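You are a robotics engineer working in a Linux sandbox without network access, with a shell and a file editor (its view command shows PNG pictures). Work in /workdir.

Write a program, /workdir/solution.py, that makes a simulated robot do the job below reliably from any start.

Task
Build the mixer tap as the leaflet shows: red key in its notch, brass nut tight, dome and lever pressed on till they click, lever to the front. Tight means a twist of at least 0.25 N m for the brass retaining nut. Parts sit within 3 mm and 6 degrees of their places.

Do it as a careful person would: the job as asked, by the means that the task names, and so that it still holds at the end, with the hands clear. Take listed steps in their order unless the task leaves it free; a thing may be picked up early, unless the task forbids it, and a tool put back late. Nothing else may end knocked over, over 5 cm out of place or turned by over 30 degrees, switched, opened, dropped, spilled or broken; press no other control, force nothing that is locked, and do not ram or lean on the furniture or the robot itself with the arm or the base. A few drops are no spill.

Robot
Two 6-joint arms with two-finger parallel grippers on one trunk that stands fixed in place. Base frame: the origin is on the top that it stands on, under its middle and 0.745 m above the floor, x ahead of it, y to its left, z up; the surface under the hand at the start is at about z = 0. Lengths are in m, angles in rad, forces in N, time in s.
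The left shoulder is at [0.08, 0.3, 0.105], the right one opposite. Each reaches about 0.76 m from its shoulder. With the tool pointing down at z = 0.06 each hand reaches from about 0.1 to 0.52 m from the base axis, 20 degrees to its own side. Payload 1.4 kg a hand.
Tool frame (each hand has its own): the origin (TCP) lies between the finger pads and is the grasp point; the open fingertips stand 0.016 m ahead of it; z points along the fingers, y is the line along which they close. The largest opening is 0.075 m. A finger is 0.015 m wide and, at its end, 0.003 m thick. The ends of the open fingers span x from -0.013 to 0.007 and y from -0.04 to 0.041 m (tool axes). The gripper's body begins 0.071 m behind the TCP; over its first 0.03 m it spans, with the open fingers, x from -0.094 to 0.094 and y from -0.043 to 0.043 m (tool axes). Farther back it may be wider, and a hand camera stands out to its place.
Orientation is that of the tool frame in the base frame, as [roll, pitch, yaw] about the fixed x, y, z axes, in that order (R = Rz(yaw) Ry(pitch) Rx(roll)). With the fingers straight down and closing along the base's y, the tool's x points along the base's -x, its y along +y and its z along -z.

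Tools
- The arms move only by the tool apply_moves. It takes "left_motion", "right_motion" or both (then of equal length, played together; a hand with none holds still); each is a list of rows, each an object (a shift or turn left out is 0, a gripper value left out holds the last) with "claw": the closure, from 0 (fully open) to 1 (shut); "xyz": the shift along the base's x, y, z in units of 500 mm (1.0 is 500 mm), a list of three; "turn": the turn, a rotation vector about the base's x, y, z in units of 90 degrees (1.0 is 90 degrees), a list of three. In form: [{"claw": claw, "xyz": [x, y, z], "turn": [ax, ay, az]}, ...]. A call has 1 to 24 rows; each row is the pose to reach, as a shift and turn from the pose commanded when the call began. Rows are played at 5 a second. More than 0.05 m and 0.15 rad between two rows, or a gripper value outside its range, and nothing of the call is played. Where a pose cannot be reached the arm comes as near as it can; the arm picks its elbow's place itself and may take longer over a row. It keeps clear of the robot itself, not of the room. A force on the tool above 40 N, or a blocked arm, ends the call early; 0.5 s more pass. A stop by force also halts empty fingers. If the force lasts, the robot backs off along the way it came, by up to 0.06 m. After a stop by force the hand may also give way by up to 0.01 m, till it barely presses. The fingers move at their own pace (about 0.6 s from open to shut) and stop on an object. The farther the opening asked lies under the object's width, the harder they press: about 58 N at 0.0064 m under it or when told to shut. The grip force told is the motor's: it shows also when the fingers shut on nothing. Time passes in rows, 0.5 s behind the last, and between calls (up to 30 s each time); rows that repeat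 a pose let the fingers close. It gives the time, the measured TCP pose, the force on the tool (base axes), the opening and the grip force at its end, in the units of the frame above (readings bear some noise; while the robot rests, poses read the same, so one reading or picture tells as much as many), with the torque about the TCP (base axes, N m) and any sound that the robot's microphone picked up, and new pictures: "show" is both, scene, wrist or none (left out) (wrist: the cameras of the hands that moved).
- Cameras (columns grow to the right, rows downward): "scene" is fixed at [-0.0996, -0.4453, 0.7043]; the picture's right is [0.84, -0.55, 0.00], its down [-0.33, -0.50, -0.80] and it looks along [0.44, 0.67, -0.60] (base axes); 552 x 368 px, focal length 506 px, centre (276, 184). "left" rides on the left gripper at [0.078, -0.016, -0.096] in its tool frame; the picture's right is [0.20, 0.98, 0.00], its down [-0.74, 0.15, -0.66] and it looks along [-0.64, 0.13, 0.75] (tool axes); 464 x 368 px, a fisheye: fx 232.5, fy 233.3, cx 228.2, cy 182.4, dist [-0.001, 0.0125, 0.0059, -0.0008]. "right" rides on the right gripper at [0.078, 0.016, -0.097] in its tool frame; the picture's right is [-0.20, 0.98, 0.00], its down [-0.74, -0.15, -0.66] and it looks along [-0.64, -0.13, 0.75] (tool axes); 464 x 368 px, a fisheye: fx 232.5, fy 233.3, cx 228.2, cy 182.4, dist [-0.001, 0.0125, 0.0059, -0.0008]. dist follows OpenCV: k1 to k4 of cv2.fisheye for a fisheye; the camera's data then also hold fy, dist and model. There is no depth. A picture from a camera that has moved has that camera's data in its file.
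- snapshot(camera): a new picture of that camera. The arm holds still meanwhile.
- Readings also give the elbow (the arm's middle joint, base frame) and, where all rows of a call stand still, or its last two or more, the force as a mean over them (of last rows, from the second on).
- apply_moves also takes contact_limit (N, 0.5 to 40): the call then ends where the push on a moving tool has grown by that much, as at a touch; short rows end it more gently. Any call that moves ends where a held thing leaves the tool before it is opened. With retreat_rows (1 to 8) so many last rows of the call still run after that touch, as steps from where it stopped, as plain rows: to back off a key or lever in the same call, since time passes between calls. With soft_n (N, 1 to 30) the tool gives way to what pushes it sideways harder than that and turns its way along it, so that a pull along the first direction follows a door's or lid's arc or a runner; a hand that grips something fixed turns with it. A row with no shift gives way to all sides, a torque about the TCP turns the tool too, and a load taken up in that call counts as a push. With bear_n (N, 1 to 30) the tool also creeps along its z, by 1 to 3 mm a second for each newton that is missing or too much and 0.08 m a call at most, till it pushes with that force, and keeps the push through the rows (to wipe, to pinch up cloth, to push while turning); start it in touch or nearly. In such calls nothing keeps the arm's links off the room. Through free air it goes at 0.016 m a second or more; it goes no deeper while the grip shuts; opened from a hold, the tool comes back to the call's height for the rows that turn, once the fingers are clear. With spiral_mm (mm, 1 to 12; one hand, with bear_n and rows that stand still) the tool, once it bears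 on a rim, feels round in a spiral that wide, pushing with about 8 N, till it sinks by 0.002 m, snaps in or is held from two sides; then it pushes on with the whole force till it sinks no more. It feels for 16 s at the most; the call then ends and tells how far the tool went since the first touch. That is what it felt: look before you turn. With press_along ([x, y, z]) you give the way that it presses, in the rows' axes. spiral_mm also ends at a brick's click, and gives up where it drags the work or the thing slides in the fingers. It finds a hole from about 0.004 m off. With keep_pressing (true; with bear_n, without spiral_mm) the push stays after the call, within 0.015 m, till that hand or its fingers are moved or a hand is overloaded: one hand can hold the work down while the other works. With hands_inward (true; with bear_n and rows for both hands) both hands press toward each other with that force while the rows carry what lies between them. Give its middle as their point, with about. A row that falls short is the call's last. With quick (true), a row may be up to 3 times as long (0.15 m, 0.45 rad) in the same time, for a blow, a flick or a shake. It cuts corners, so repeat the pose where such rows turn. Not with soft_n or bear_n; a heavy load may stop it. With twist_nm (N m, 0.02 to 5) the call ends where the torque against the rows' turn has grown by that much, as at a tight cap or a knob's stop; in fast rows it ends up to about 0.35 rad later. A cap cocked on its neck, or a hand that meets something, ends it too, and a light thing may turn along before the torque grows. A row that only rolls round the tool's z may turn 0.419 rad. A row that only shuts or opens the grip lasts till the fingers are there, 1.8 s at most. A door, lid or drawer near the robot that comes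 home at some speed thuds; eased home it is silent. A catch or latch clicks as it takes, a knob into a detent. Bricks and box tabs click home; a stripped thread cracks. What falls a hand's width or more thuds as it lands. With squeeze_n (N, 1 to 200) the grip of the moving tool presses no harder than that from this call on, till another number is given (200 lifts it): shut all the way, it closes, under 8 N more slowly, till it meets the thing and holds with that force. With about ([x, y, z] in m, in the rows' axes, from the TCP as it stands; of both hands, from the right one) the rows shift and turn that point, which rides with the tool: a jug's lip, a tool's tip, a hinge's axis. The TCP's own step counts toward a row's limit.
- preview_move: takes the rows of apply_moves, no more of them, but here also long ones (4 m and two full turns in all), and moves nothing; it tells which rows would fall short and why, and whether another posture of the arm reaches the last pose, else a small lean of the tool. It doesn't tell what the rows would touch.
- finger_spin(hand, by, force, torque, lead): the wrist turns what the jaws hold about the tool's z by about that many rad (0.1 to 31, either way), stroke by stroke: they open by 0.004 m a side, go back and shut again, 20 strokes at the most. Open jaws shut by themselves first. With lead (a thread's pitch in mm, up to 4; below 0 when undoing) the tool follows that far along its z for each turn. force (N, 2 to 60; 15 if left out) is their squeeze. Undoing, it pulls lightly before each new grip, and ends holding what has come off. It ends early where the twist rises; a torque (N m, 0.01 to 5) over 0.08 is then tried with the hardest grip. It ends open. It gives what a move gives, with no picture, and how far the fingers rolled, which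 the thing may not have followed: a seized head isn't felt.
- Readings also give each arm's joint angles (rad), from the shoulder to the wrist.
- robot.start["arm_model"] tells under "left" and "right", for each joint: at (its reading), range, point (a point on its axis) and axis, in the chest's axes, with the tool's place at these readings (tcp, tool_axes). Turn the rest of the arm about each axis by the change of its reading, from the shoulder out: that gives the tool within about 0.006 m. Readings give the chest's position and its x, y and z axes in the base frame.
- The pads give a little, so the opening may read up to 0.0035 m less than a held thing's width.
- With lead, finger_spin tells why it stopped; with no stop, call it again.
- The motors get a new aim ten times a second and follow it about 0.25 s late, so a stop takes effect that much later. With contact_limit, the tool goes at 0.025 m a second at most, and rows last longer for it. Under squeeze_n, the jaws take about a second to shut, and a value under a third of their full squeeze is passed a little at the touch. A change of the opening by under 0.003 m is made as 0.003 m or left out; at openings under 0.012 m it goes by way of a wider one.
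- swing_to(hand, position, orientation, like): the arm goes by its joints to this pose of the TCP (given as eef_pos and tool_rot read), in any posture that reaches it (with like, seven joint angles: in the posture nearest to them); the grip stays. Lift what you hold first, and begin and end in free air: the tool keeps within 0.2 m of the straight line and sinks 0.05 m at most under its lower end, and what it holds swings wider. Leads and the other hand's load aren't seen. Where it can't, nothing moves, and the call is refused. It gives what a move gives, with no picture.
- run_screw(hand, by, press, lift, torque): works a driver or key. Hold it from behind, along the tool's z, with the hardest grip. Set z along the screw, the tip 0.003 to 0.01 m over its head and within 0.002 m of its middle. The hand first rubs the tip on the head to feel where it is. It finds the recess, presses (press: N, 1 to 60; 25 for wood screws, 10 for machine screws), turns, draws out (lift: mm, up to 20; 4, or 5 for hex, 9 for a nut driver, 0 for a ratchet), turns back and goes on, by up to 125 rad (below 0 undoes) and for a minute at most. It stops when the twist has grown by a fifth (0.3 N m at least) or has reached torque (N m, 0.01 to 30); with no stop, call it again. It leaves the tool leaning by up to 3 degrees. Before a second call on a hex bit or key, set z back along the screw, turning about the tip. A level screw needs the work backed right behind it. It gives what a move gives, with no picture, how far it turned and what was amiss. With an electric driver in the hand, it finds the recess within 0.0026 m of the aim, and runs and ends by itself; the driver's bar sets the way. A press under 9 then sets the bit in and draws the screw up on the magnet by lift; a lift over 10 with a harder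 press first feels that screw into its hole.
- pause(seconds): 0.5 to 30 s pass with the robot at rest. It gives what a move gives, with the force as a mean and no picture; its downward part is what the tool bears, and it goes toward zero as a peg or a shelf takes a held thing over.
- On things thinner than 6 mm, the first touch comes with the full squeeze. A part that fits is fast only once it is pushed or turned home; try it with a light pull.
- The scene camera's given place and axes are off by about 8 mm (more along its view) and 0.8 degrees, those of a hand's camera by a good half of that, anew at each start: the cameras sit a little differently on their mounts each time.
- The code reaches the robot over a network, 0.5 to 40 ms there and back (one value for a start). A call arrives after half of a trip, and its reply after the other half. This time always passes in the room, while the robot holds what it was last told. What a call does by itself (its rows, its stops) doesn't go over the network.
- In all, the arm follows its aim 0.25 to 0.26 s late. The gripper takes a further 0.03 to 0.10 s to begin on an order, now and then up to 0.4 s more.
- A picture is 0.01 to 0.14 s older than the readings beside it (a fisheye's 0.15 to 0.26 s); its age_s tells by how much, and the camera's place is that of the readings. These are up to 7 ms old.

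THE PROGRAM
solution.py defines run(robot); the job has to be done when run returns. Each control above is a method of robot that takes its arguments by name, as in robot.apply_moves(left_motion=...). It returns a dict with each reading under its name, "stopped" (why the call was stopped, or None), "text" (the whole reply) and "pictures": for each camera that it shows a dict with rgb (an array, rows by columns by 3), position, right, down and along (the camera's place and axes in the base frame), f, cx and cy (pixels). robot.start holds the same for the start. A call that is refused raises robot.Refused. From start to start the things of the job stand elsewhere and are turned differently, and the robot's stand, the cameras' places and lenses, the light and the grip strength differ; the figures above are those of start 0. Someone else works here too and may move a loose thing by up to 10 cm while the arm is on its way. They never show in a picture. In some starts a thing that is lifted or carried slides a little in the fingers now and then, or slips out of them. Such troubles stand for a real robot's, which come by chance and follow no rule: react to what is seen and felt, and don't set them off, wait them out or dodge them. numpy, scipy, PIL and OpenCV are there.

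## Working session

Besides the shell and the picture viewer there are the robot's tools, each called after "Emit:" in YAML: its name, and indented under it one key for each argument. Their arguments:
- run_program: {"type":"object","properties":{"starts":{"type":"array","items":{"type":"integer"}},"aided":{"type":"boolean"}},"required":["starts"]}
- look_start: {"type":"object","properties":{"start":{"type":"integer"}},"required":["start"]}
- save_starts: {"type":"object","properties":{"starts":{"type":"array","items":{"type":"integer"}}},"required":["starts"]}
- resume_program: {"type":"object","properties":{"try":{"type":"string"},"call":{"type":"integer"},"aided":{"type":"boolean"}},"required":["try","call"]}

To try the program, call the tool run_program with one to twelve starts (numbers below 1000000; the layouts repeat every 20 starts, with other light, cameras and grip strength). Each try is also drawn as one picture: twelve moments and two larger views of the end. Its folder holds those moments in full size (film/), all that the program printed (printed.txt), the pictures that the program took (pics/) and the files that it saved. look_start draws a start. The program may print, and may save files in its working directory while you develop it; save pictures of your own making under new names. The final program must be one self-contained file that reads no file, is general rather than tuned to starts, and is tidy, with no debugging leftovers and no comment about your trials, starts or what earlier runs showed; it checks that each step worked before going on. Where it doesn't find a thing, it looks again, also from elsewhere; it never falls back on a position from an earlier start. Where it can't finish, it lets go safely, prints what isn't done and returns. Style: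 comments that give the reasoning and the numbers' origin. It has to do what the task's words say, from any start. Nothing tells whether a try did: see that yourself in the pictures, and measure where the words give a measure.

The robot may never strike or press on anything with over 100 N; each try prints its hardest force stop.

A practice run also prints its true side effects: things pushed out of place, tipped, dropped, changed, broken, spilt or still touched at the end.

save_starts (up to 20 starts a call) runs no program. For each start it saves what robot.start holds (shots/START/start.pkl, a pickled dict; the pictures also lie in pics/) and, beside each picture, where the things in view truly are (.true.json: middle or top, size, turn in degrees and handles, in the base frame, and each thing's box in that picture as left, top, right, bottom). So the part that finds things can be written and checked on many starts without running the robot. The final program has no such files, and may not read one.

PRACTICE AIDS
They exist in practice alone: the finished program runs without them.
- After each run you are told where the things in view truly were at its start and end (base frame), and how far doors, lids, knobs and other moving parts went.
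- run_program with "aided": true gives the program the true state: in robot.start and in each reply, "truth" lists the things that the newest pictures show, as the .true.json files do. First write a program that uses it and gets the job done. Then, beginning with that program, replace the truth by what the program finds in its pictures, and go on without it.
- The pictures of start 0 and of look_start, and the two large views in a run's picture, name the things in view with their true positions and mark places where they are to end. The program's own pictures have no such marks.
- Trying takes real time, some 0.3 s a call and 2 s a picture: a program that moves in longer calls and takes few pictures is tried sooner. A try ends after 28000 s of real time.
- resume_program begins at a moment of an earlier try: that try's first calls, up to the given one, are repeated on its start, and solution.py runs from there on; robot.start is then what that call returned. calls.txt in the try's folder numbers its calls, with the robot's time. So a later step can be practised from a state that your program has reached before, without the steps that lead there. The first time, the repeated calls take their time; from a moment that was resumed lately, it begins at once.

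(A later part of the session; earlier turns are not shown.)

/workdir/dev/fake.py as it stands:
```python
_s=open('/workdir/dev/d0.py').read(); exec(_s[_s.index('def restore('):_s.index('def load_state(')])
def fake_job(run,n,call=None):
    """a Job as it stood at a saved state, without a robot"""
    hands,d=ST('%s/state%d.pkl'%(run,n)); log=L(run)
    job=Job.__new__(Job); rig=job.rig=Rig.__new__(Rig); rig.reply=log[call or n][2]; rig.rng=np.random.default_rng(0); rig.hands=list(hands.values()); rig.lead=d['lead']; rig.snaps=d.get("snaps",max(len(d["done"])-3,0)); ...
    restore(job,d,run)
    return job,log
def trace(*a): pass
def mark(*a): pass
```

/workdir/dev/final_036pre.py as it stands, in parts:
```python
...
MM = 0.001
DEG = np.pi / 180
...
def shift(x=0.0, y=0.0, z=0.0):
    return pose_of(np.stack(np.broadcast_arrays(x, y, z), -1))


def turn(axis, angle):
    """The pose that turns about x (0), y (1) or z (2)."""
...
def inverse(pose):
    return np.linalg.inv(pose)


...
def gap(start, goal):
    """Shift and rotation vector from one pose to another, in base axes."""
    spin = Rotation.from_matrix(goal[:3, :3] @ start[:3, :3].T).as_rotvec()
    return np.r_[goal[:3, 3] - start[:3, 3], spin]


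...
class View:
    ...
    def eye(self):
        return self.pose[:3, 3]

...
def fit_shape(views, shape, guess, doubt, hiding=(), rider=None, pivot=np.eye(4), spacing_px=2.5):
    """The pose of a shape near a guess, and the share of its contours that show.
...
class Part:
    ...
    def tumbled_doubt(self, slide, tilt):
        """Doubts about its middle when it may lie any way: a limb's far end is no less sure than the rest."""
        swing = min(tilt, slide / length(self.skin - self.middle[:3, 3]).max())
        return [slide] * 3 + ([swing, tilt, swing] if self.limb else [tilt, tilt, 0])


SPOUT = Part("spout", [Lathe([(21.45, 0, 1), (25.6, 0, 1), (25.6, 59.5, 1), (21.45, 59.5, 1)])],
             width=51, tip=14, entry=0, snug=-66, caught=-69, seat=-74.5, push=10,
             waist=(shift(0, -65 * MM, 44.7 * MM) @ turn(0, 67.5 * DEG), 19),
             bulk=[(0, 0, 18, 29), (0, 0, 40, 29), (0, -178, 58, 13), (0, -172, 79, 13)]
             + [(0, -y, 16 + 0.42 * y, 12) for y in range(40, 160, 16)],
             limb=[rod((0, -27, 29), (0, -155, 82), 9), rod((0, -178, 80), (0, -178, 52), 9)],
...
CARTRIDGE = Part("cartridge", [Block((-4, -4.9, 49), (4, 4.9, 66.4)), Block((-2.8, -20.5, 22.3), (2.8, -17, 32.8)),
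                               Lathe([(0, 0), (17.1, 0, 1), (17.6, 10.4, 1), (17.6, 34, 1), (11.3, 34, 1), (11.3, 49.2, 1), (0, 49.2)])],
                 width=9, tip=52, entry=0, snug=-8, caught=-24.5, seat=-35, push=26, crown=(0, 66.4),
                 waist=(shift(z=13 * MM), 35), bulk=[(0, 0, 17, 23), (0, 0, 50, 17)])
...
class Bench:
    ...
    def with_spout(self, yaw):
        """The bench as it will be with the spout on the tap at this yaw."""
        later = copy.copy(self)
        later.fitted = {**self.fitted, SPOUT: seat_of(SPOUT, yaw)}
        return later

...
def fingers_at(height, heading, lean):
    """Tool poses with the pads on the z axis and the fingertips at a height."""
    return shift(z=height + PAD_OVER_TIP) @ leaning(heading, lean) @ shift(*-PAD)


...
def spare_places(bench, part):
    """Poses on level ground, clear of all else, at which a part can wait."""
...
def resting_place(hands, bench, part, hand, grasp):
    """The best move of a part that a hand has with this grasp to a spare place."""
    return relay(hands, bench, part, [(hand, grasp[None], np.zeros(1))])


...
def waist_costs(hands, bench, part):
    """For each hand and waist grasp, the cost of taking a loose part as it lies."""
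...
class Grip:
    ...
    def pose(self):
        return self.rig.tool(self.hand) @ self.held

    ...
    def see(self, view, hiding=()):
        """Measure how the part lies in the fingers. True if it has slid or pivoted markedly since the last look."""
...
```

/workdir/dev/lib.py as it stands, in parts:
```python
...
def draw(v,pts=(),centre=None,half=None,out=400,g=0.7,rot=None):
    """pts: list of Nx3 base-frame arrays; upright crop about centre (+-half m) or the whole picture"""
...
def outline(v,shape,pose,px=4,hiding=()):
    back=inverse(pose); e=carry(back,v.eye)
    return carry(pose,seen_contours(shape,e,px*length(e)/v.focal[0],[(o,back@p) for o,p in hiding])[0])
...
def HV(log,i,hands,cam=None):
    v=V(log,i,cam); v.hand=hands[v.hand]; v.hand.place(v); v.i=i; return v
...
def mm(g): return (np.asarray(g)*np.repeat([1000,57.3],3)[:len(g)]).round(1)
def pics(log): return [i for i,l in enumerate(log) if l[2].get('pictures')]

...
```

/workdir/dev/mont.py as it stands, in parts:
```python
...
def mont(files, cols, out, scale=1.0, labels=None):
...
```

```bash
cd /workdir && cat > dev/tput2.py <<'E'
exec(open('/workdir/dev/lib.py').read()); exec(open('/workdir/dev/fake.py').read())
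job,log=fake_job('036_start36',101)
hands,bb=job.rig.hands,job.bench; part=SPOUT; bb.loose.pop(part,None)
print(list(p.name for p in bb.loose), len(spare_places(bb,part)))
for head in (60,75,90):
    o=''
    for l in (-60,-50,-40,-30,-20,-10,0,20,40,50):
        g=fingers_at(part.tip,head*DEG,l*DEG)
        o+=' %d:%3.0f'%(l,resting_place(hands,bb,part,hands[0],g).cost)
    print(head,o)
E
time OMP_NUM_THREADS=1 python3 dev/tput2.py; cat runs/037_start56/pics/062_left.json | head -c 900; sed -n 1,200p src/20_view.py
```

```text
['cartridge', 'nut', 'dome', 'lever'] 283
60  -60:inf -50:inf -40:inf -30:inf -20:inf -10:  2 0:  1 20:  2 40: 14 50:inf
75  -60:inf -50:inf -40:  6 -30:  5 -20:  6 -10:  1 0:  1 20:  1 40:inf 50:inf
90  -60:inf -50:inf -40:  5 -30:  5 -20:  5 -10:  1 0:  1 20:  1 40:  4 50:inf
{"position": [0.2936, 0.3794, 0.1624], "right": [0.2248, 0.9743, -0.0157], "down": [0.5379, -0.1105, 0.8357], "along": [0.8125, -0.1963, -0.549], "f": 232.5, "cx": 228.2, "cy": 182.4, "fy": 233.3, "dist": [-0.001, 0.0125, 0.0059, -0.0008], "model": "fisheye", "age_s": 0.189}

# ---------------------------------------------------------------- pictures

class View:
    """A picture with the best known pose of its camera (axes: right, down, along)."""

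    def __init__(self, picture):
        self.rgb = np.asarray(picture["rgb"])
        self.focal = np.array([picture["f"], picture.get("fy", picture["f"])])
        self.centre = np.array([picture["cx"], picture["cy"]])
        self.bend = np.r_[picture["dist"][::-1], 1] if picture.get("model") == "fisheye" else None
        u, _, v = np.linalg.svd(np.column_stack([picture[k] for k in ("right", "down", "along")]))
        self.pose = pose_of(picture["position"], u @ v)
        self.hand = self.reading = self.opening = self.tool = None

        # Brightness and two colour differences, doubled: brass and bare board
        # often differ in colour alone.
        red, green, blue = np.moveaxis(cv2.GaussianBlur(self.rgb.astype(np.float32), (0, 0), 0.6), -1, 0)
        grey = (red + green + blue) / 3
        self.tones = np.dstack([grey, red - green, (red + green) / 2 - blue])
        self.in_frame = np.ones(grey.shape, np.uint8)
        if self.bend is not None:
            rows, columns = np.indices(grey.shape)
            self.in_frame[np.hypot(columns - self.centre[0], rows - self.centre[1]) > self.focal[0] * 1.02] = 0
        self.clear = self.in_frame

    @property
    def eye(self):
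        return self.pose[:3, 3]

    def project(self, points):
        local = (np.asarray(points, float) - self.eye) @ self.pose[:3, :3]
        if self.bend is None:
            return self.centre + self.focal * local[..., :2] / np.maximum(local[..., 2:], 1e-6)
        across = length(local[..., :2]) + 1e-12
        angle = np.minimum(np.arctan2(across, local[..., 2]), 1.7)
        return self.centre + self.focal * local[..., :2] * (angle * np.polyval(self.bend, angle ** 2) / across)[..., None]

    def own_rays(self, pixels):
        """Unit rays through pixels, in the camera's axes."""
        flat = (np.asarray(pixels, float) - self.centre) / self.focal
        if self.bend is None:
            return unit(np.concatenate([flat, np.ones_like(flat[..., :1])], -1))
        seen = angle = length(flat)[..., None] + 1e-12
        for _ in range(5):
            angle = seen / np.polyval(self.bend, angle ** 2)
        return np.concatenate([flat * np.sin(angle) / seen, np.cos(angle)], -1)

    def rays(self, pixels):
        return self.own_rays(pixels) @ self.pose[:3, :3].T

    def on_level(self, pixels, height):
        """Where the rays through pixels meet the level plane at this height."""
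        rays = self.rays(pixels)
        return self.eye + rays * (height - self.eye[2]) / np.minimum(rays[..., 2:], -1e-3)

    def shows(self, pixels, mask=None):
        return sample(self.clear if mask is None else mask, pixels, cv2.INTER_NEAREST) > 0


def sample(image, pixels, how=cv2.INTER_LINEAR):
    """The image's values at an array of pixels; zero outside it."""
    flat = np.asarray(pixels, np.float32).reshape(-1, 2)
    count = len(flat)
    # cv2.remap wants a map with sides under 32768.
    grid = np.zeros((count // 1024 + 1, 1024, 2), np.float32)
    grid.reshape(-1, 2)[:count] = flat
    values = cv2.remap(image, grid, None, how)
    return values.reshape((-1,) + image.shape[2:])[:count].reshape(np.shape(pixels)[:-1] + image.shape[2:])


# ---------------------------------------------------------------- shapes
# Every solid gives its contours as seen from an eye (points and directions)
# and tells how far points lie from it.

class Lathe:
    """A solid of revolution about z, from a closed anticlockwise profile.

    The profile's corners are (radius, height) in mm; those with a third
    entry are sharp and show as rings.
    """

    CELL, MARGIN = 0.25, 20

    def __init__(self, profile, pose=None):
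        self.pose = np.eye(4) if pose is None else pose
        corners = np.array([corner[:2] for corner in profile], float)
        sharp = [len(corner) > 2 for corner in profile]
        self.rings = corners[sharp] * MM
        sides = np.roll(corners, -1, 0) - corners
        normals = unit(np.column_stack([sides[:, 1], -sides[:, 0]]))
        smooth = unit(normals + np.roll(normals, 1, 0))
        self.walls = []
        for k, side in enumerate(sides):
            following = (k + 1) % len(sides)
            first = normals[k] if sharp[k] else smooth[k]
            last = normals[k] if sharp[following] else smooth[following]
            if max(first[0], last[0]) > 0.05:
                part = np.linspace(0, 1, int(length(side) / 1.5) + 2)[:, None]
                self.walls.append(((corners[k] + part * side) * MM, unit(first + part * (last - first))))
        self.low = corners[:, 1].min() - self.MARGIN
        cells = np.round((corners - [0, self.low]) / self.CELL).astype(np.int32)
        section = np.zeros(cells.max(0)[::-1] + int(self.MARGIN / self.CELL), np.uint8)
        cv2.fillPoly(section, [cells], 1)
        self.field = (cv2.distanceTransform(1 - section, cv2.DIST_L2, 5)
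                      - cv2.distanceTransform(section, cv2.DIST_L2, 5)) * self.CELL * MM

    def contours(self, eye, spacing):
        points, directions = [np.zeros((0, 3))], [np.zeros((0, 3))]
        for radius, height in self.rings:
            angle = np.linspace(0, 2 * np.pi, max(8, int(2 * np.pi * radius / spacing)), endpoint=False)
            points.append(np.column_stack([radius * np.cos(angle), radius * np.sin(angle), np.full_like(angle, height)]))
            directions.append(np.column_stack([-np.sin(angle), np.cos(angle), 0 * angle]))
        away, bearing = np.hypot(eye[0], eye[1]) + 1e-9, np.arctan2(eye[1], eye[0])
        for places, normals in self.walls:
            # The outline is where the surface's normal is square to the line
            # of sight. Solve for the angle on a fine profile, then thin it out.
            fine = np.linspace(0, len(places) - 1, 12 * len(places))
            r, h, nr, nh = (np.interp(fine, np.arange(len(places)), v) for v in (*places.T, *normals.T))
            cosine = (nr * r + nh * (h - eye[2])) / (np.maximum(nr, 1e-6) * away)
            r, h, nr, nh, cosine = (v[np.abs(cosine) <= 1] for v in (r, h, nr, nh, cosine))
            for hand in (-1, 1) if len(r) > 1 else ():
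                angle = bearing + hand * np.arccos(cosine)
                point = np.column_stack([r * np.cos(angle), r * np.sin(angle), h])
                normal = np.column_stack([nr * np.cos(angle), nr * np.sin(angle), nh])
                direction = unit(np.cross(normal, point - eye))
                run = np.r_[0, np.cumsum(np.abs((np.diff(point, axis=0) * direction[1:]).sum(1)))]
                keep = np.unique(np.searchsorted(run, np.arange(spacing / 2, run[-1], spacing)))
                points.append(point[keep])
                directions.append(direction[keep])
        return np.vstack(points), np.vstack(directions)

    def distance(self, points):
        cells = np.stack([np.hypot(points[..., 0], points[..., 1]) / MM, points[..., 2] / MM - self.low], -1) / self.CELL
        within = np.clip(cells, 0, np.array(self.field.shape[::-1]) - 1)
        return sample(self.field, within, cv2.INTER_NEAREST) + length(cells - within) * self.CELL * MM


class Block:
    """A box between two corners (mm). Its edges stop short of rounded corners, and have so many points at most."""

    def __init__(self, low, high, pose=None, rounded=0.0, most=1000):
        self.pose = np.eye(4) if pose is None else pose
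        self.low, self.high, self.rounded, self.most = np.array(low) * MM, np.array(high) * MM, rounded * MM, most

    def contours(self, eye, spacing):
        points, directions = [], []
        for axis in range(2 if self.rounded else 3):
            first, last = self.low[axis] + self.rounded, self.high[axis] - self.rounded
            count = int(np.clip(round((last - first) / spacing), 1, self.most))
            for sides in itertools.product((self.low, self.high), repeat=2):
                edge = np.empty((count, 3))
                edge[:, axis] = first + (np.arange(count) + 0.5) * (last - first) / count
                for side, other in zip(sides, ((axis + 1) % 3, (axis + 2) % 3)):
                    edge[:, other] = side[other]
                points.append(edge)
                directions.append(np.tile(np.eye(3)[axis], (count, 1)))
        return np.vstack(points), np.vstack(directions)

    def distance(self, points):
        beyond = np.maximum(self.low - points, points - self.high)
        return length(np.maximum(beyond, 0)) + np.minimum(beyond.max(-1), 0)


def rod(start, end, radius):
    """A round bar between two points (mm) whose ends do not show."""
    start, end = np.array(start, float), np.array(end, float)
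    along = unit(end - start)
    size = length(end - start)
    axes = np.column_stack([[1, 0, 0], np.cross(along, [1, 0, 0]), along])
    bar = Lathe([(0, 0), (radius, 0, 1), (radius, size, 1), (0, size)], pose_of(start * MM, axes))
    bar.rings = []
    return bar


def placed(shape, pose):
    """The same solids, moved to a pose."""
    solids = [copy.copy(solid) for solid in shape]
    for solid in solids:
        solid.pose = pose @ solid.pose
    return solids


def distance_to(shape, points):
    """How far points (in the shape's axes) lie from its solids; negative inside."""
    return np.min([solid.distance(carry(inverse(solid.pose), points)) for solid in shape], 0)


def seen_contours(shape, eye, spacing, hiding=()):
    """The contours of a list of solids that an eye can see, in the shape's axes.

    hiding lists other shapes, with their poses in these axes.
    """
    points, directions = [], []
    for solid in shape:
        own, along = solid.contours(carry(inverse(solid.pose), eye), spacing)
        points.append(carry(solid.pose, own))
        directions.append(along @ solid.pose[:3, :3].T)
    points, directions = np.vstack(points), np.vstack(directions)
real	0m8.763s
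user	0m8.075s
sys	0m0.428s
```

```bash
cd /workdir && ls runs/036_start49/state* | tr '\n' ' '; cat > dev/them.py <<'E'
exec(open('/workdir/dev/lib.py').read()); exec(open('/workdir/dev/fake.py').read())
job,log=fake_job('036_start49',345)
hands,b=job.rig.hands,job.bench; part=CARTRIDGE
print({p.name:mm(gap(np.eye(4),v)) for p,v in b.loose.items()},mm(gap(np.eye(4),b.tap)),{p.name:mm(gap(np.eye(4),v)) for p,v in b.fitted.items()})
print('now',waist_costs(hands,b,part).min(1))
for o in list(b.loose):
    if o is part: continue
    bb=copy.copy(b); bb.loose={p:v for p,v in b.loose.items() if p is not o}
    print(o.name,waist_costs(hands,bb,part).min(1))
for a in (-80,-40,40,80): print(a,waist_costs(hands,b.with_spout(a*DEG),part).min(1))
i=[k for k in pics(log) if k<=345][-3:]
H={h.side:h for h in hands}
mont([draw(HV(log,k,H),[outline(HV(log,k,H),part.shape,b.loose[part])]) for k in i],'/workdir/viz/hem.png',3)
E
cat dev/mont.py; OMP_NUM_THREADS=1 python3 dev/them.py
```

```text
runs/036_start49/state105.pkl runs/036_start49/state117.pkl runs/036_start49/state189.pkl runs/036_start49/state205.pkl runs/036_start49/state240.pkl runs/036_start49/state253.pkl runs/036_start49/state290.pkl runs/036_start49/state301.pkl runs/036_start49/state345.pkl runs/036_start49/state387.pkl runs/036_start49/state429.pkl runs/036_start49/state471.pkl runs/036_start49/state514.pkl runs/036_start49/state577.pkl runs/036_start49/state58.pkl import sys, cv2, numpy as np
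def mont(files, cols, out, scale=1.0, labels=None):
    ims=[cv2.imread(f) if isinstance(f,str) else f for f in files]
    ims=[cv2.resize(i,None,fx=scale,fy=scale,interpolation=cv2.INTER_CUBIC) for i in ims]
    h=max(i.shape[0] for i in ims); w=max(i.shape[1] for i in ims)
    rows=(len(ims)+cols-1)//cols
    M=np.zeros((rows*h,cols*w,3),np.uint8)
    for k,i in enumerate(ims):
        r,c=divmod(k,cols); M[r*h:r*h+i.shape[0],c*w:c*w+i.shape[1]]=i
        l=labels[k] if labels else (files[k][-28:] if isinstance(files[k],str) else str(k))
        cv2.putText(M,str(l),(c*w+4,r*h+14),0,0.45,(0,255,255),1)
    cv2.imwrite(out,M)
if __name__=='__main__':
    mont(sys.argv[4:],int(sys.argv[2]),sys.argv[1],float(sys.argv[3]))
{'nut': array([411.3, -69. ,  12. ,   0. ,   0. ,   0. ]), 'dome': array([306.2, -90.2,  10.2,   0. ,   0. ,  45. ]), 'lever': array([326.2, -10.4,  13.2,   0. ,   0. , -80.5]), 'cartridge': array([314.5,  34.5,  26.5,  23.2,  86.6,   1.6])} [234.7 169.5 144.3  -0.1  -0.  106.3] {'spout': array([  0. ,   0.6, -74. ,   1.4,  -0. ,  -2.1])}
now [inf inf]
nut [inf inf]
dome [inf inf]
lever [17.5018 17.5861]
-80 [inf inf]
-40 [inf inf]
40 [inf inf]
80 [inf inf]Traceback (most recent call last):
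  File "/workdir/dev/them.py", line 13, in <module>
    mont([draw(HV(log,k,H),[outline(HV(log,k,H),part.shape,b.loose[part])]) for k in i],'/workdir/viz/hem.png',3)
    ~~~~^^^^^^^^^^^^^^^^^^^^^^^^^^^^^^^^^^^^^^^^^^^^^^^^^^^^^^^^^^^^^^^^^^^^^^^^^^^^^^^^^^^^^^^^^^^^^^^^^^^^^^^^^
  File "/workdir/dev/mont.py", line 6, in mont
    rows=(len(ims)+cols-1)//cols
          ~~~~~~~~^~~~~
TypeError: unsupported operand type(s) for +: 'int' and 'str'
```

```bash
cd /workdir && sed -n 200,330p src/20_view.py; grep -hE "^[0-9]+ meet" -A5 runs/032_*/trace.txt runs/035_*/trace.txt runs/036_*/trace.txt | grep -E "meet|see|setback" | cut -c1-90 | head -90
```

```text
    points, directions = np.vstack(points), np.vstack(directions)
    # Step toward the eye: finely near by, where the walls are thin.
    steps = np.r_[np.arange(1, 60, 1.2), np.arange(60, 200, 4)] * MM
    sight = points[:, None] + unit(eye - points)[:, None] * np.minimum(steps, length(eye - points)[:, None])[..., None]
    hidden = distance_to(shape, sight).min(1) < -0.6 * MM
    for other, pose in hiding:
        hidden |= distance_to(other, carry(inverse(pose), sight)).min(1) < -0.6 * MM
    return points[~hidden], directions[~hidden]


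# ---------------------------------------------------------------- fitting contours to edges

STEP_PX = 0.5


def across_contours(view, points, directions, place, mask=None):
    """The contour points that the view shows, their pixels, and the normals there."""
    pixels = view.project(place(points))
    along = view.project(place(points + directions * 1e-4)) - pixels
    keep = view.shows(pixels, mask) & (length(along) > 0.005)
    return points[keep], pixels[keep], unit(along[keep])[:, ::-1] * [1, -1]


def edge_peaks(view, pixels, normals, reach, mask=None):
    """Edges across a contour: their offsets (px) and their strengths (0 to 1)."""
    offsets = np.arange(-reach - 1.5, reach + 1.51, STEP_PX)
    line = pixels[:, None] + normals[:, None] * offsets[:, None]
    along = np.column_stack([-normals[:, 1], normals[:, 0]])[:, None]
    strips = np.array([sample(view.tones, line + k * along) for k in (-2, -1, 0, 1, 2)])
    tones = strips.mean(0)
    across = length(tones[:, 2:] - tones[:, :-2])
    # An edge that runs the contour's way changes across it, not along it.
    lengthwise = length(strips[3:].mean(0) - strips[:2].mean(0))[:, 1:-1] / 3
    slope = np.maximum(across - 0.7 * lengthwise, 0) / (tones[:, 1:-1, 0] + 25)
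    before, here, after = slope[:, :-2], slope[:, 1:-1], slope[:, 2:]
    peak = (here > before) & (here >= after) & view.shows(line[:, 2:-2], mask)
    fine = np.clip(0.5 * (before - after) / np.minimum(before - 2 * here + after, -1e-9), -0.5, 0.5)
    # Grain gives slopes of about 0.01, so 0.035 counts as half an edge.
    return offsets[2:-2] + fine * STEP_PX, peak * here ** 2 / (here ** 2 + 0.035 ** 2)


def match_edges(offsets, strengths, slopes, centre, spread, rng, tolerance=0.6):
    """The parameters that lay contour points on edges, and how well each then lies.

    A point moves by slopes @ x pixels. The parameters are scaled so that their
    prior is a unit normal about centre; they are searched within spread of 0.
    """
    order = np.argsort(-strengths, 1)[:, :max(4, offsets.shape[1] // 7)]
    grid = np.arange(offsets.min() - 2, offsets.max() + 2, STEP_PX)
    offsets, strengths = np.take_along_axis(offsets, order, 1), np.take_along_axis(strengths, order, 1)
    rows = np.arange(len(slopes))
    x, scatter = np.zeros(len(centre)), np.eye(len(centre)) * spread ** 2
    widest = np.percentile(length(slopes), 75) * spread
    # Random search, narrowing as the edges are blurred less.
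    for blur in np.geomspace(max(widest / 3, 0.8), 0.8, 6) if widest > 0.8 else ():
        table = (strengths[:, None] * np.exp(-0.5 * ((grid[:, None] - offsets[:, None]) / blur) ** 2)).max(2)
        trials = np.vstack([x, rng.multivariate_normal(x, scatter, 250 * len(x))])
        cells = np.clip(np.rint((trials @ slopes.T - grid[0]) / STEP_PX), 0, len(grid) - 1).astype(int)
        score = table[rows, cells].sum(1) - ((trials - centre) ** 2).sum(1)
        best = trials[np.argsort(-score)[:10 * len(x)]]
        x, scatter = best[0], np.atleast_2d(np.cov(best.T)) * 1.5 + np.eye(len(x)) * 1e-4
    # Then least squares on the nearest edges. Neighbouring points share their
    # errors, so each counts as if it were good to only 1.5 px.
    for blur in np.geomspace(1.0, tolerance, 8):
        support = strengths * np.exp(-0.5 * ((offsets - (slopes @ x)[:, None]) / blur) ** 2)
        nearest = support.argmax(1)
        weighted = slopes.T * support[rows, nearest] / 1.5 ** 2
        x = np.linalg.solve(weighted @ slopes + np.eye(len(x)), weighted @ offsets[rows, nearest] + centre)
    return x, support[rows, nearest]


def fit_contours(views, contours, place, size, start=None, rounds=3, spread=1.0, whole_frame=False):
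    """Fit size parameters (each with a unit normal prior) to the edges in views.

    contours(view, x) gives the points and directions to be matched, and
    place(view, x, points) puts such points into the base frame. Returns the
    parameters and the support (0 to 1) of each point, view by view.
    """
    rng = np.random.default_rng(0)
    x = np.zeros(size) if start is None else np.array(start, float)
    for _ in range(rounds):
        seen = []
        for view in views:
            points, pixels, normals = across_contours(view, *contours(view, x), lambda p: place(view, x, p),
                                                      view.in_frame if whole_frame else None)
            slopes = np.column_stack([((view.project(place(view, x + 1e-3 * e, points)) - pixels) * normals).sum(1)
                                      for e in np.eye(size)]) / 1e-3
            seen.append((pixels, normals, slopes))
        slopes = np.vstack([entry[2] for entry in seen])
        if len(slopes) < 10:
            return x, [np.zeros(0) for _ in views]
        reach = np.ceil(np.clip(2.5 * spread * np.percentile(length(slopes), 90), 3, 40))
        peaks = [edge_peaks(view, pixels, normals, reach, view.in_frame if whole_frame else None)
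                 for view, (pixels, normals, _) in zip(views, seen)]
        step, support = match_edges(*(np.vstack(part) for part in zip(*peaks)), slopes, -x, spread, rng)
        x = x + step
        spread *= 0.3
    return x, np.split(support, np.cumsum([len(entry[0]) for entry in seen])[:-1])


def support_of(fit):
    return fit[1]


def fit_shape(views, shape, guess, doubt, hiding=(), rider=None, pivot=np.eye(4), spacing_px=2.5):
    """The pose of a shape near a guess, and the share of its contours that show.

    doubt gives how far off the guess may be: three shifts and three turns of
    the pivot (a pose in the shape's axes), zero for what is known. If the
    shape rides on something, rider(view) gives that thing's pose and the
    guess is relative to it.
    """
    basis = np.diag(doubt)[:, np.flatnonzero(doubt)]
    before, after = guess @ pivot, inverse(pivot)

    def pose_in(view, x):
        return (np.eye(4) if rider is None else rider(view)) @ before @ twist(basis @ x) @ after

    def contours(view, x):
        back = inverse(pose_in(view, x))
        eye = carry(back, view.eye)
        return seen_contours(shape, eye, spacing_px * length(eye) / view.focal[0],
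                             [(other, back @ pose) for other, pose in hiding])

    x, support = fit_contours(views, contours, lambda view, x, points: carry(pose_in(view, x), points),
                              basis.shape[1])
    support = np.concatenate(support)
    return before @ twist(basis @ x) @ after, support.sum() / max(len(support), 30)
107 meet 0.45
112 see spout [-6 8.2 -0.1 4.5 3.9 -0.3] 0.48 T([0.284, -0.007, 0.311], 139.0, 52, 0.197)
117 see spout [-0.5 -0.5 0 0.1 0.1 0.2] 0.48 T([0.284, -0.007, 0.31], 139.0, 52, 0.196)
122 see spout [-0.7 -0.4 -0.2 0.2 0.3 0] 0.48 T([0.283, -0.007, 0.31], 139.0, 52, 0.196)
112 meet 4.81
118 see spout [-3.9 -0.6 3.4 -3.6 -1.5 -6.6] 0.52 T([0.362, 0.035, 0.273], 142.0, 16, 0.20
121 see spout [-0.9 3 -1 0.3 0.8 -0.2] 0.45 T([0.361, 0.035, 0.272], 141.0, 17, 0.2)
123 see spout [-0.5 -0.2 -0.3 -0.5 0.3 -0] 0.56 T([0.361, 0.036, 0.271], 141.0, 17, 0.199)
167 meet 0.90
172 see cartridge [-0.3 0.4 -3 0.4 0.7 0.6] 0.54 T([0.316, -0.013, 0.318], 40.0, 99, 0.288
175 see cartridge [0.1 0.2 0.5 0.1 0.1 0.1] 0.45 T([0.316, -0.013, 0.318], 40.0, 99, 0.288
177 see cartridge [-0.7 0.9 0.3 -0.5 -0.7 -0.4] 0.49 T([0.316, -0.013, 0.318], 39.0, 99, 0
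401 meet 2.48
407 see nut [-2.4 2.9 -5.6 -3.4 -0.1 -1.8] 0.66 T([0.239, -0.016, 0.31], -1.0, 93, 0.275)
410 see nut [-0.7 0.8 -0.3 0.9 0.1 1.1] 0.62 T([0.239, -0.016, 0.31], -1.0, 93, 0.275)
414 see nut [-0.2 0.3 -0.1 0.1 0 0.2] 0.63 T([0.239, -0.016, 0.309], -1.0, 93, 0.275)
287 meet 4.65
288 setback stopped in row 17 (left hand): the held thing left the tool
404 meet 1.72
412 see spout [-0.4 2.9 -10.1 -2.7 1.7 -0.9] 0.59 T([0.189, -0.03, 0.259], -32.0, 89, 0.15
415 see spout [-0.3 -0.3 -0.2 0.1 -0.3 -0.2] 0.41 T([0.189, -0.03, 0.259], -32.0, 89, 0.15
417 see spout [-1.2 -2.5 2.8 0.5 -0.4 0] 0.52 T([0.189, -0.03, 0.259], -32.0, 89, 0.155)
638 meet 0.64
643 see cartridge [0.1 -1 -2.2 0 -0.7 1] 0.53 T([0.266, 0.037, 0.304], 28.0, 59, 0.267)
645 see cartridge [1.2 -0.7 -0.3 -0.2 -0.1 0] 0.47 T([0.266, 0.037, 0.304], 28.0, 59, 0.26
647 see cartridge [0.5 0.3 0.1 0 -0.3 0.5] 0.37 T([0.266, 0.037, 0.304], 28.0, 59, 0.267)
991 meet 3.42
996 see dome [0.8 1.9 -0.2 1.4 0.3 -0.8] 0.47 T([0.234, 0.044, 0.31], -32.0, 75, 0.272)
998 see dome [-0.1 -0 0.1 0.5 0.1 -0.1] 0.47 T([0.234, 0.044, 0.31], -32.0, 75, 0.272)
1001 see dome [0.3 -0.2 -0.4 0.3 0.1 -0.4] 0.43 T([0.234, 0.044, 0.31], -32.0, 76, 0.272)
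112 meet 1.21
117 see spout [0.6 0.2 2.5 0.5 -1.3 2.1] 0.55 T([0.276, 0.001, 0.224], -95.0, 73, 0.134)
119 see spout [-0.1 -0.1 0 0.2 -0 -0] 0.52 T([0.276, 0.001, 0.224], -95.0, 73, 0.134)
121 see spout [0.1 -0.1 0.1 0 -0.1 -0.4] 0.47 T([0.276, 0.001, 0.224], -95.0, 73, 0.134)
317 meet 0.40
322 see cartridge [-0.3 1.9 -5 -2 0.9 -0.3] 0.42 T([0.223, 0.013, 0.321], -171.0, 78, 0.29
326 see cartridge [1.3 0.9 0.2 0 -0.4 -1.4] 0.30 T([0.223, 0.013, 0.321], -171.0, 78, 0.29
330 see cartridge [-0.8 -1.4 4.3 0.5 0.1 1.6] 0.39 T([0.223, 0.013, 0.321], -171.0, 78, 0.
797 meet 3.79
802 see lever [-1.9 -4.4 -7.6 -2.9 -0.3 6.5] 0.56 T([0.198, 0.034, 0.324], -6.0, 79, 0.265
807 see lever [-0.9 1.3 1.2 1.1 -0.2 0.4] 0.53 T([0.198, 0.034, 0.324], -6.0, 79, 0.265)
813 see lever [-0.9 0.2 -0.1 -0.6 0.8 -2] 0.47 T([0.198, 0.034, 0.324], -6.0, 79, 0.265)
174 meet 0.27
179 see cartridge [-0.1 -1.3 0.3 -0.7 -0.3 0] 0.44 T([0.267, -0.019, 0.229], 84.0, 61, 0.1
182 see cartridge [-0.4 0 -0.1 -0.1 0.1 -0.3] 0.42 T([0.267, -0.019, 0.229], 84.0, 61, 0.1
185 see cartridge [-0.4 -0.3 -0.2 -0 0.3 -0.5] 0.40 T([0.267, -0.019, 0.229], 84.0, 61, 0.
171 meet 3.22 inf
176 see cartridge [1.7 -2.2 -2 -0.1 0.1 -0.2] 0.42 T([0.219, -0.016, 0.217], -155.0, 55, 0
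178 see cartridge [-0.3 -0.1 0.3 -0.4 0.1 -0.4] 0.39 T([0.219, -0.016, 0.217], -155.0, 55,
180 see cartridge [-0.4 0.3 0.2 -0.1 0.1 -0.2] 0.41 T([0.219, -0.016, 0.217], -155.0, 55, 
625 meet 6.72 inf
630 see lever [-2.4 2.2 -6.3 2.5 -0.1 1.7] 0.56 T([0.306, -0.036, 0.3], 49.0, 71, 0.25)
633 see lever [-0.2 -0.8 0.9 -0.3 0.5 0.5] 0.51 T([0.306, -0.036, 0.3], 48.0, 71, 0.25)
635 see lever [1.4 -0.1 -0.4 -1.8 -2.2 -3.4] 0.52 T([0.306, -0.036, 0.3], 48.0, 71, 0.25)
272 meet 3.43 inf
278 see cartridge [-1.3 0.1 -0.1 -2.8 -0.1 -1.9] 0.68 T([0.232, 0.044, 0.293], -164.0, 47,
281 see cartridge [1.6 -1.8 -0.9 -0.6 0 -0.4] 0.48 T([0.232, 0.044, 0.293], -164.0, 47, 0.
283 see cartridge [0.1 2 -0.5 1.2 -0.1 0.9] 0.63 T([0.232, 0.044, 0.293], -164.0, 47, 0.25
117 meet 11.40 inf
124 see spout [3.6 0.2 8.1 2.7 4.8 1] 0.35 T([0.345, -0.018, 0.312], 114.0, 21, 0.25)
128 see spout [-1 3 -1.6 0.6 0.1 -0.9] 0.30 T([0.345, -0.018, 0.312], 114.0, 21, 0.25)
131 see spout [0 0.3 -0.9 -0.9 0.9 -0.2] 0.27 T([0.345, -0.018, 0.312], 114.0, 21, 0.25)
134 setback the spout is not where it was
149 meet 11.41 inf
154 see spout [1 0.3 7 0.6 3.1 -0.8] 0.28 T([0.343, -0.081, 0.318], 108.0, 15, 0.248)
157 setback the spout is not where it was
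237 meet 8.94 inf
244 see spout [3.6 -4.5 8.7 -0.5 2.1 1.2] 0.23 T([0.348, 0.072, 0.248], 150.0, 13, 0.191)
247 setback the spout is not where it was
263 meet 10.09 inf
268 see spout [-0.7 -7.7 -3.6 -4.7 -3.9 4] 0.25 T([0.417, -0.009, 0.231], 138.0, 9, 0.172)
271 setback the spout is not where it was
131 meet inf 4.05
396 meet 4.52 inf
402 see cartridge [-0.3 -2.4 -1.2 -1 -0.8 -0.2] 0.54 T([0.357, 0.016, 0.259], 32.0, 80, 0.
405 see cartridge [-1.1 1.5 0.7 -0.6 -0.6 0.5] 0.48 T([0.357, 0.016, 0.258], 32.0, 80, 0.2
408 see cartridge [0.4 0.6 -0.2 0.2 0.2 0.2] 0.48 T([0.357, 0.016, 0.258], 32.0, 80, 0.227
106 meet 4.14 inf
111 see spout [-2.4 -3.1 -2 -6 1.3 -0.1] 0.60 T([0.179, -0.022, 0.235], -88.0, 37, 0.165)
113 see spout [-0.1 -0.6 0.3 -0.3 -0.2 -0.3] 0.54 T([0.179, -0.022, 0.235], -88.0, 37, 0.1
115 see spout [0.3 -0.3 0 0.1 0.7 -0.6] 0.50 T([0.179, -0.022, 0.235], -88.0, 37, 0.165)
857 meet 4.40 inf
862 see dome [8.5 -4.5 -5.9 -3 -1.1 -0.5] 0.50 T([0.222, 0.026, 0.335], 18.0, 85, 0.301)
864 see dome [0.5 -0.2 0.2 -0.1 -0 0.1] 0.33 T([0.222, 0.026, 0.335], 18.0, 85, 0.301)
867 see dome [-3.7 -3.2 0.7 0.3 0.3 -4.6] 0.26 T([0.222, 0.026, 0.335], 18.0, 85, 0.301)
871 setback the dome is not where it was
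888 meet 5.57 inf
894 see dome [-3.9 2.3 -2.8 -1.3 0.2 1.1] 0.57 T([0.294, -0.068, 0.309], -3.0, 101, 0.269)
897 see dome [-0.4 0.7 -0 -0.7 0.1 0.7] 0.49 T([0.294, -0.068, 0.309], -3.0, 101, 0.269)
899 see dome [1.4 -0.5 0.9 0.9 0 -0.2] 0.51 T([0.294, -0.068, 0.309], -3.0, 101, 0.269)
```

```bash
cd /workdir && cat > dev/thand.py <<'E'
exec(open('/workdir/dev/lib.py').read()); exec(open('/workdir/dev/fake.py').read())
ims=[]
for st,held_i,idx in ((117,121,(124,128,131)),(149,151,(154,157)),(237,241,(244,)),(263,265,(268,))):
    job,log=fake_job('036_start36',st); H={h.side:h for h in job.rig.hands}; g=job.grip
    job.rig.reply=log[held_i][2]; g.see(HV(log,held_i,H))
    for i in idx:
        if not log[i][2].get('pictures'): continue
        v=HV(log,i,H); job.rig.reply=log[i][2]; guess=g.pose()
        d=SPOUT.tumbled_doubt(4*MM,3*DEG)
        p,s=fit_shape([v],SPOUT.shape,guess,d,[],pivot=SPOUT.middle)
        print(i,mm(gap(guess,p)),s)
        ims.append(draw(v,[outline(v,SPOUT.shape,guess),outline(v,SPOUT.shape,p)],out=440))
mont(ims,3,'/workdir/viz/hem.png')
E
OMP_NUM_THREADS=1 python3 dev/thand.py
```

```text
124 [ 3.2 -0.4  8.3  1.8  4.8  0.7] 0.3595919759330044
128 [ 2.9  3.2  4.7 -2.4  4.7 -1.4] 0.4148556299395928
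131 [-3.  -2.2 -1.5  6.3  2.3  1.8] 0.33904322810327764
154 [ 1.   0.3  7.   0.6  3.1 -0.8] 0.2764404396230174
244 [ 3.7 -4.3  8.6 -0.3  2.2  1.2] 0.2344346363382476
268 [-3.3 -6.6 -3.4 -3.3 -4.7  1.7] 0.27290902509918
```

View /workdir/viz/hem.png

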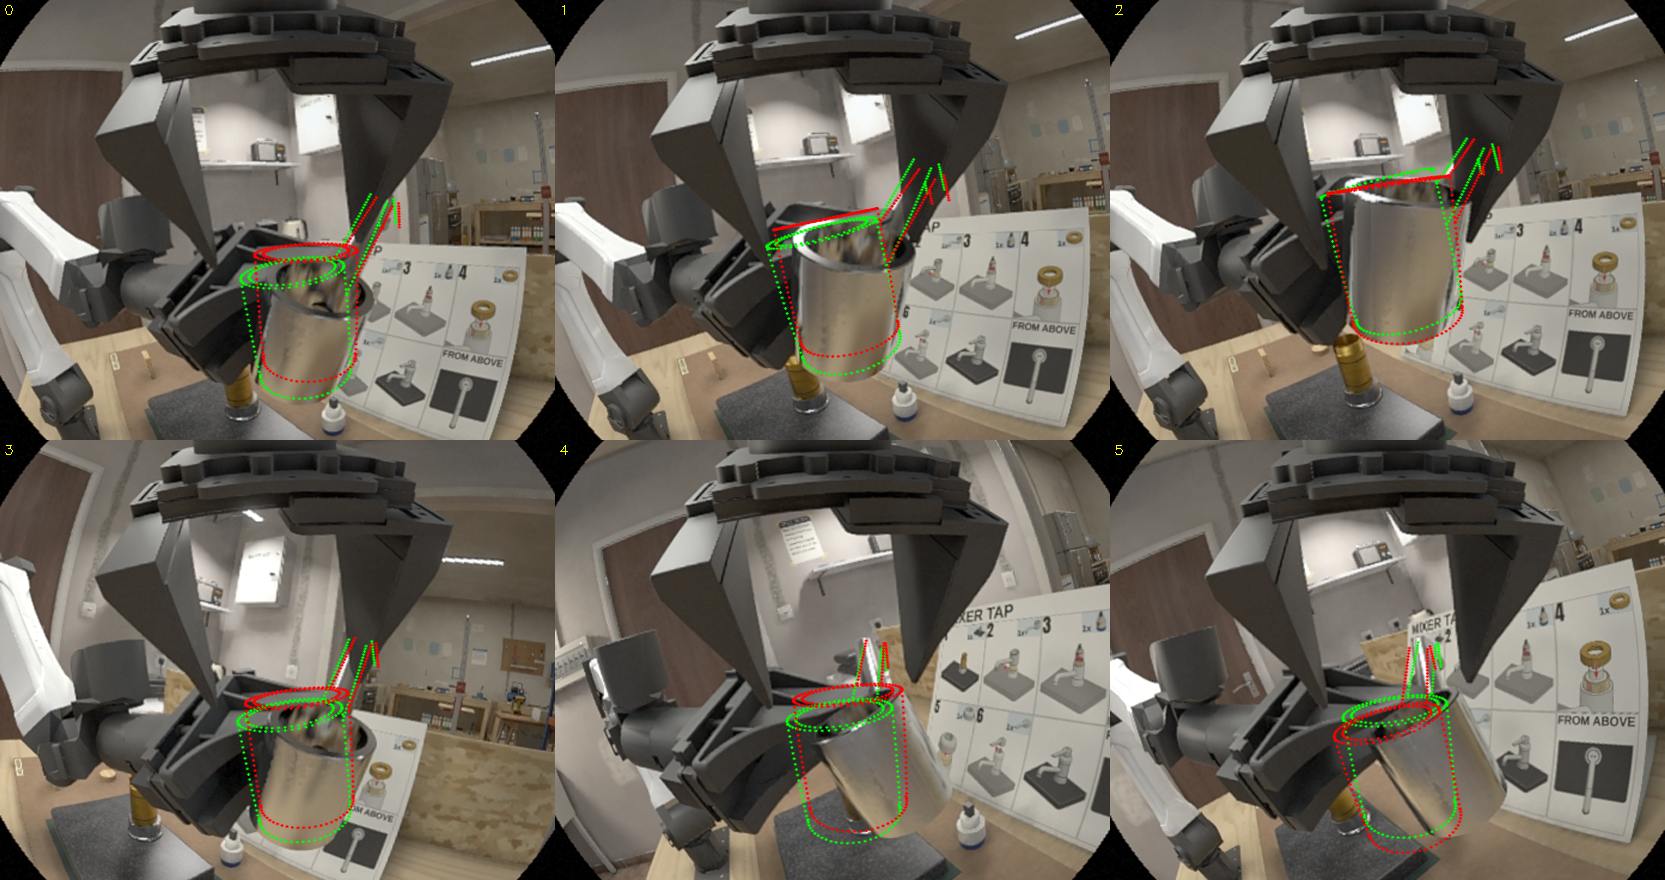

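```bash
cd /workdir && cat > dev/thand2.py <<'E'
exec(open('/workdir/dev/lib.py').read()); exec(open('/workdir/dev/fake.py').read())
ims=[]
for st,idx in ((117,(111,117,121)),(237,(232,237,241))):
    job,log=fake_job('036_start36',st); H={h.side:h for h in job.rig.hands}; g=job.grip
    for i in idx:
        v=HV(log,i,H); job.rig.reply=log[i][2]
        ims.append(draw(v,[outline(v,SPOUT.shape,g.pose())],out=400))
mont(ims,3,'/workdir/viz/hem.png')
for st,held_i,idx in ((117,121,(124,)),(149,151,(154,)),(237,241,(244,)),(263,265,(268,))):
    job,log=fake_job('036_start36',st); H={h.side:h for h in job.rig.hands}; g=job.grip
    job.rig.reply=log[held_i][2]; g.see(HV(log,held_i,H))
    for i in idx:
        v=HV(log,i,H); job.rig.reply=log[i][2]; o=''
        for a in range(-40,41,8):
            guess=g.pose()@SPOUT.waist@turn(2,a*DEG)@inverse(SPOUT.waist)
            p,s=fit_shape([v],SPOUT.shape,guess,SPOUT.tumbled_doubt(5*MM,3*DEG),[],pivot=SPOUT.middle)
            o+=' %d:%.2f(%.0f)'%(a,s,mm(gap(np.eye(4),inverse(g.pose()@SPOUT.waist)@p@SPOUT.waist))[5])
        print(i,o)
E
OMP_NUM_THREADS=1 python3 dev/thand2.py
```

```text
124  -40:0.28(-41) -32:0.32(-27) -24:0.40(-23) -16:0.40(-22) -8:0.34(-0) 0:0.36(3) 8:0.38(6) 16:0.53(24) 24:0.54(25) 32:0.54(25) 40:0.38(30)
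154  -40:0.23(-39) -32:0.38(-25) -24:0.37(-24) -16:0.28(-18) -8:0.27(-6) 0:0.29(4) 8:0.32(11) 16:0.61(24) 24:0.61(24) 32:0.61(24) 40:0.31(36)
244  -40:0.25(-39) -32:0.27(-27) -24:0.27(-26) -16:0.31(-14) -8:0.30(-12) 0:0.37(-10) 8:0.25(8) 16:0.25(10) 24:0.24(26) 32:0.21(30) 40:0.20(46)
268  -40:0.28(-40) -32:0.30(-28) -24:0.38(-25) -16:0.23(-16) -8:0.41(-14) 0:0.27(-5) 8:0.29(10) 16:0.26(13) 24:0.26(18) 32:0.22(32) 40:0.22(38)
```

View /workdir/viz/hem.png

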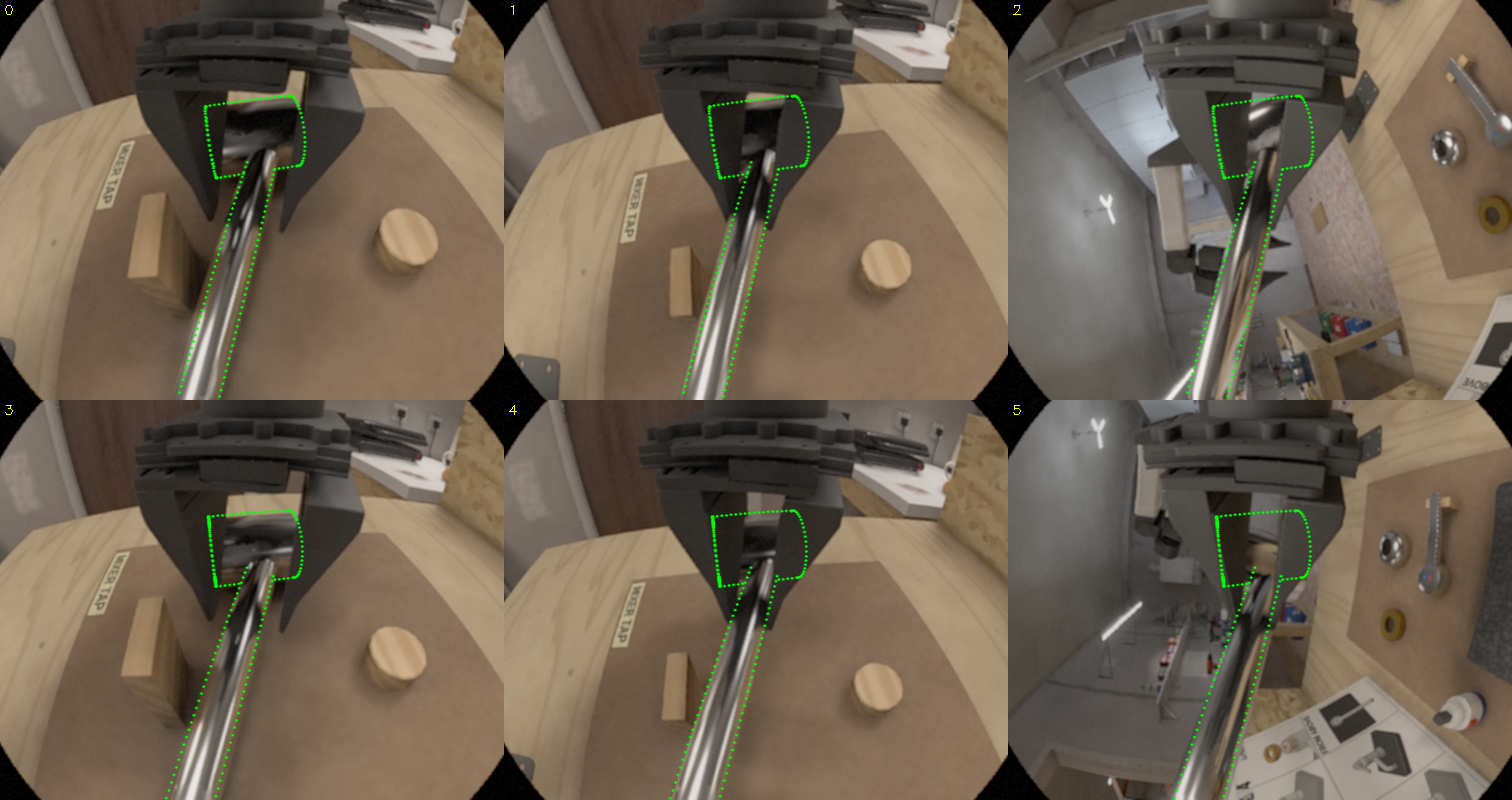

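```bash
cd /workdir && cat > dev/thand3.py <<'E'
exec(open('/workdir/dev/lib.py').read()); exec(open('/workdir/dev/fake.py').read())
ims=[]
for st,held_i,i in ((117,121,124),(149,151,154),(237,241,244),(263,265,268)):
    job,log=fake_job('036_start36',st); H={h.side:h for h in job.rig.hands}; g=job.grip
    job.rig.reply=log[held_i][2]; g.see(HV(log,held_i,H))
    v=HV(log,i,H); job.rig.reply=log[i][2]; res=[]; t=time.time()
    for a in range(-36,37,12):
      for z in (-20,-10,0,10,20):
        guess=g.pose()@SPOUT.waist@shift(z=z*MM)@turn(2,a*DEG)@inverse(SPOUT.waist)
        p,s=fit_shape([v],SPOUT.shape,guess,SPOUT.tumbled_doubt(6*MM,5*DEG),[],pivot=SPOUT.middle)
        res.append((s,a,z,p))
    res.sort(key=lambda r:-r[0])
    print(i,'%.1fs'%(time.time()-t))
    for s,a,z,p in res[:5]: print('   %.2f'%s,a,z,mm(gap(np.eye(4),inverse(g.pose()@SPOUT.waist)@p@SPOUT.waist)))
    ims.append(draw(v,[outline(v,SPOUT.shape,res[0][3])],out=400))
mont(ims,2,'/workdir/viz/hem.png')
E
OMP_NUM_THREADS=1 python3 dev/thand3.py
```

```text
124 4.9s
   0.54 36 -20 [-1.4 -0.6 -2.1 -1.1 -1.1 25. ]
   0.54 36 -10 [-1.4 -0.6 -2.1 -1.2 -1.  24.9]
   0.54 12 -10 [-1.5 -0.7 -2.  -1.2 -1.1 24.6]
   0.53 24 0 [-1.4 -0.7 -2.  -1.2 -1.1 24.7]
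   0.53 24 -20 [-1.4 -0.7 -2.  -1.2 -1.  24.7]
154 4.7s
   0.61 24 10 [-2.2 -1.5 -2.9 -0.8 -0.3 23.9]
   0.61 24 -10 [-1.8 -2.1 -2.8 -0.4 -0.2 24.3]
   0.61 24 0 [-2.2 -1.5 -2.9 -0.8 -0.3 23.9]
   0.61 36 -10 [-2.1 -1.5 -2.9 -0.7 -0.3 24. ]
   0.61 12 -10 [-2.2 -1.5 -2.9 -0.7 -0.3 23.8]
244 5.1s
   0.48 -24 10 [-14.    2.2   3.4  -2.5   7.4 -21.8]
   0.46 -12 0 [ -7.   -1.6   9.2  -4.7  10.1 -20.2]
   0.45 -12 10 [ -7.6  -1.8   9.9  -3.8  10.4 -17.5]
   0.43 -36 20 [-10.9 -11.7  15.7   4.4   5.4 -28.9]
   0.43 0 10 [ -6.7  -2.8  12.1  -4.3   9.9 -16.5]
268 5.4s
   0.50 -12 10 [ -8.1  -4.9   7.3  -3.6   9.  -18.7]
   0.50 0 10 [ -8.   -4.7   7.2  -3.6   9.1 -18.5]
   0.47 -24 20 [-12.6 -15.   10.6   6.9   6.  -23. ]
   0.47 -24 10 [-12.6 -14.6  10.2   6.9   6.1 -23. ]
   0.46 0 20 [ -1.8 -11.6  14.6  -4.1  10.7 -17.4]
```

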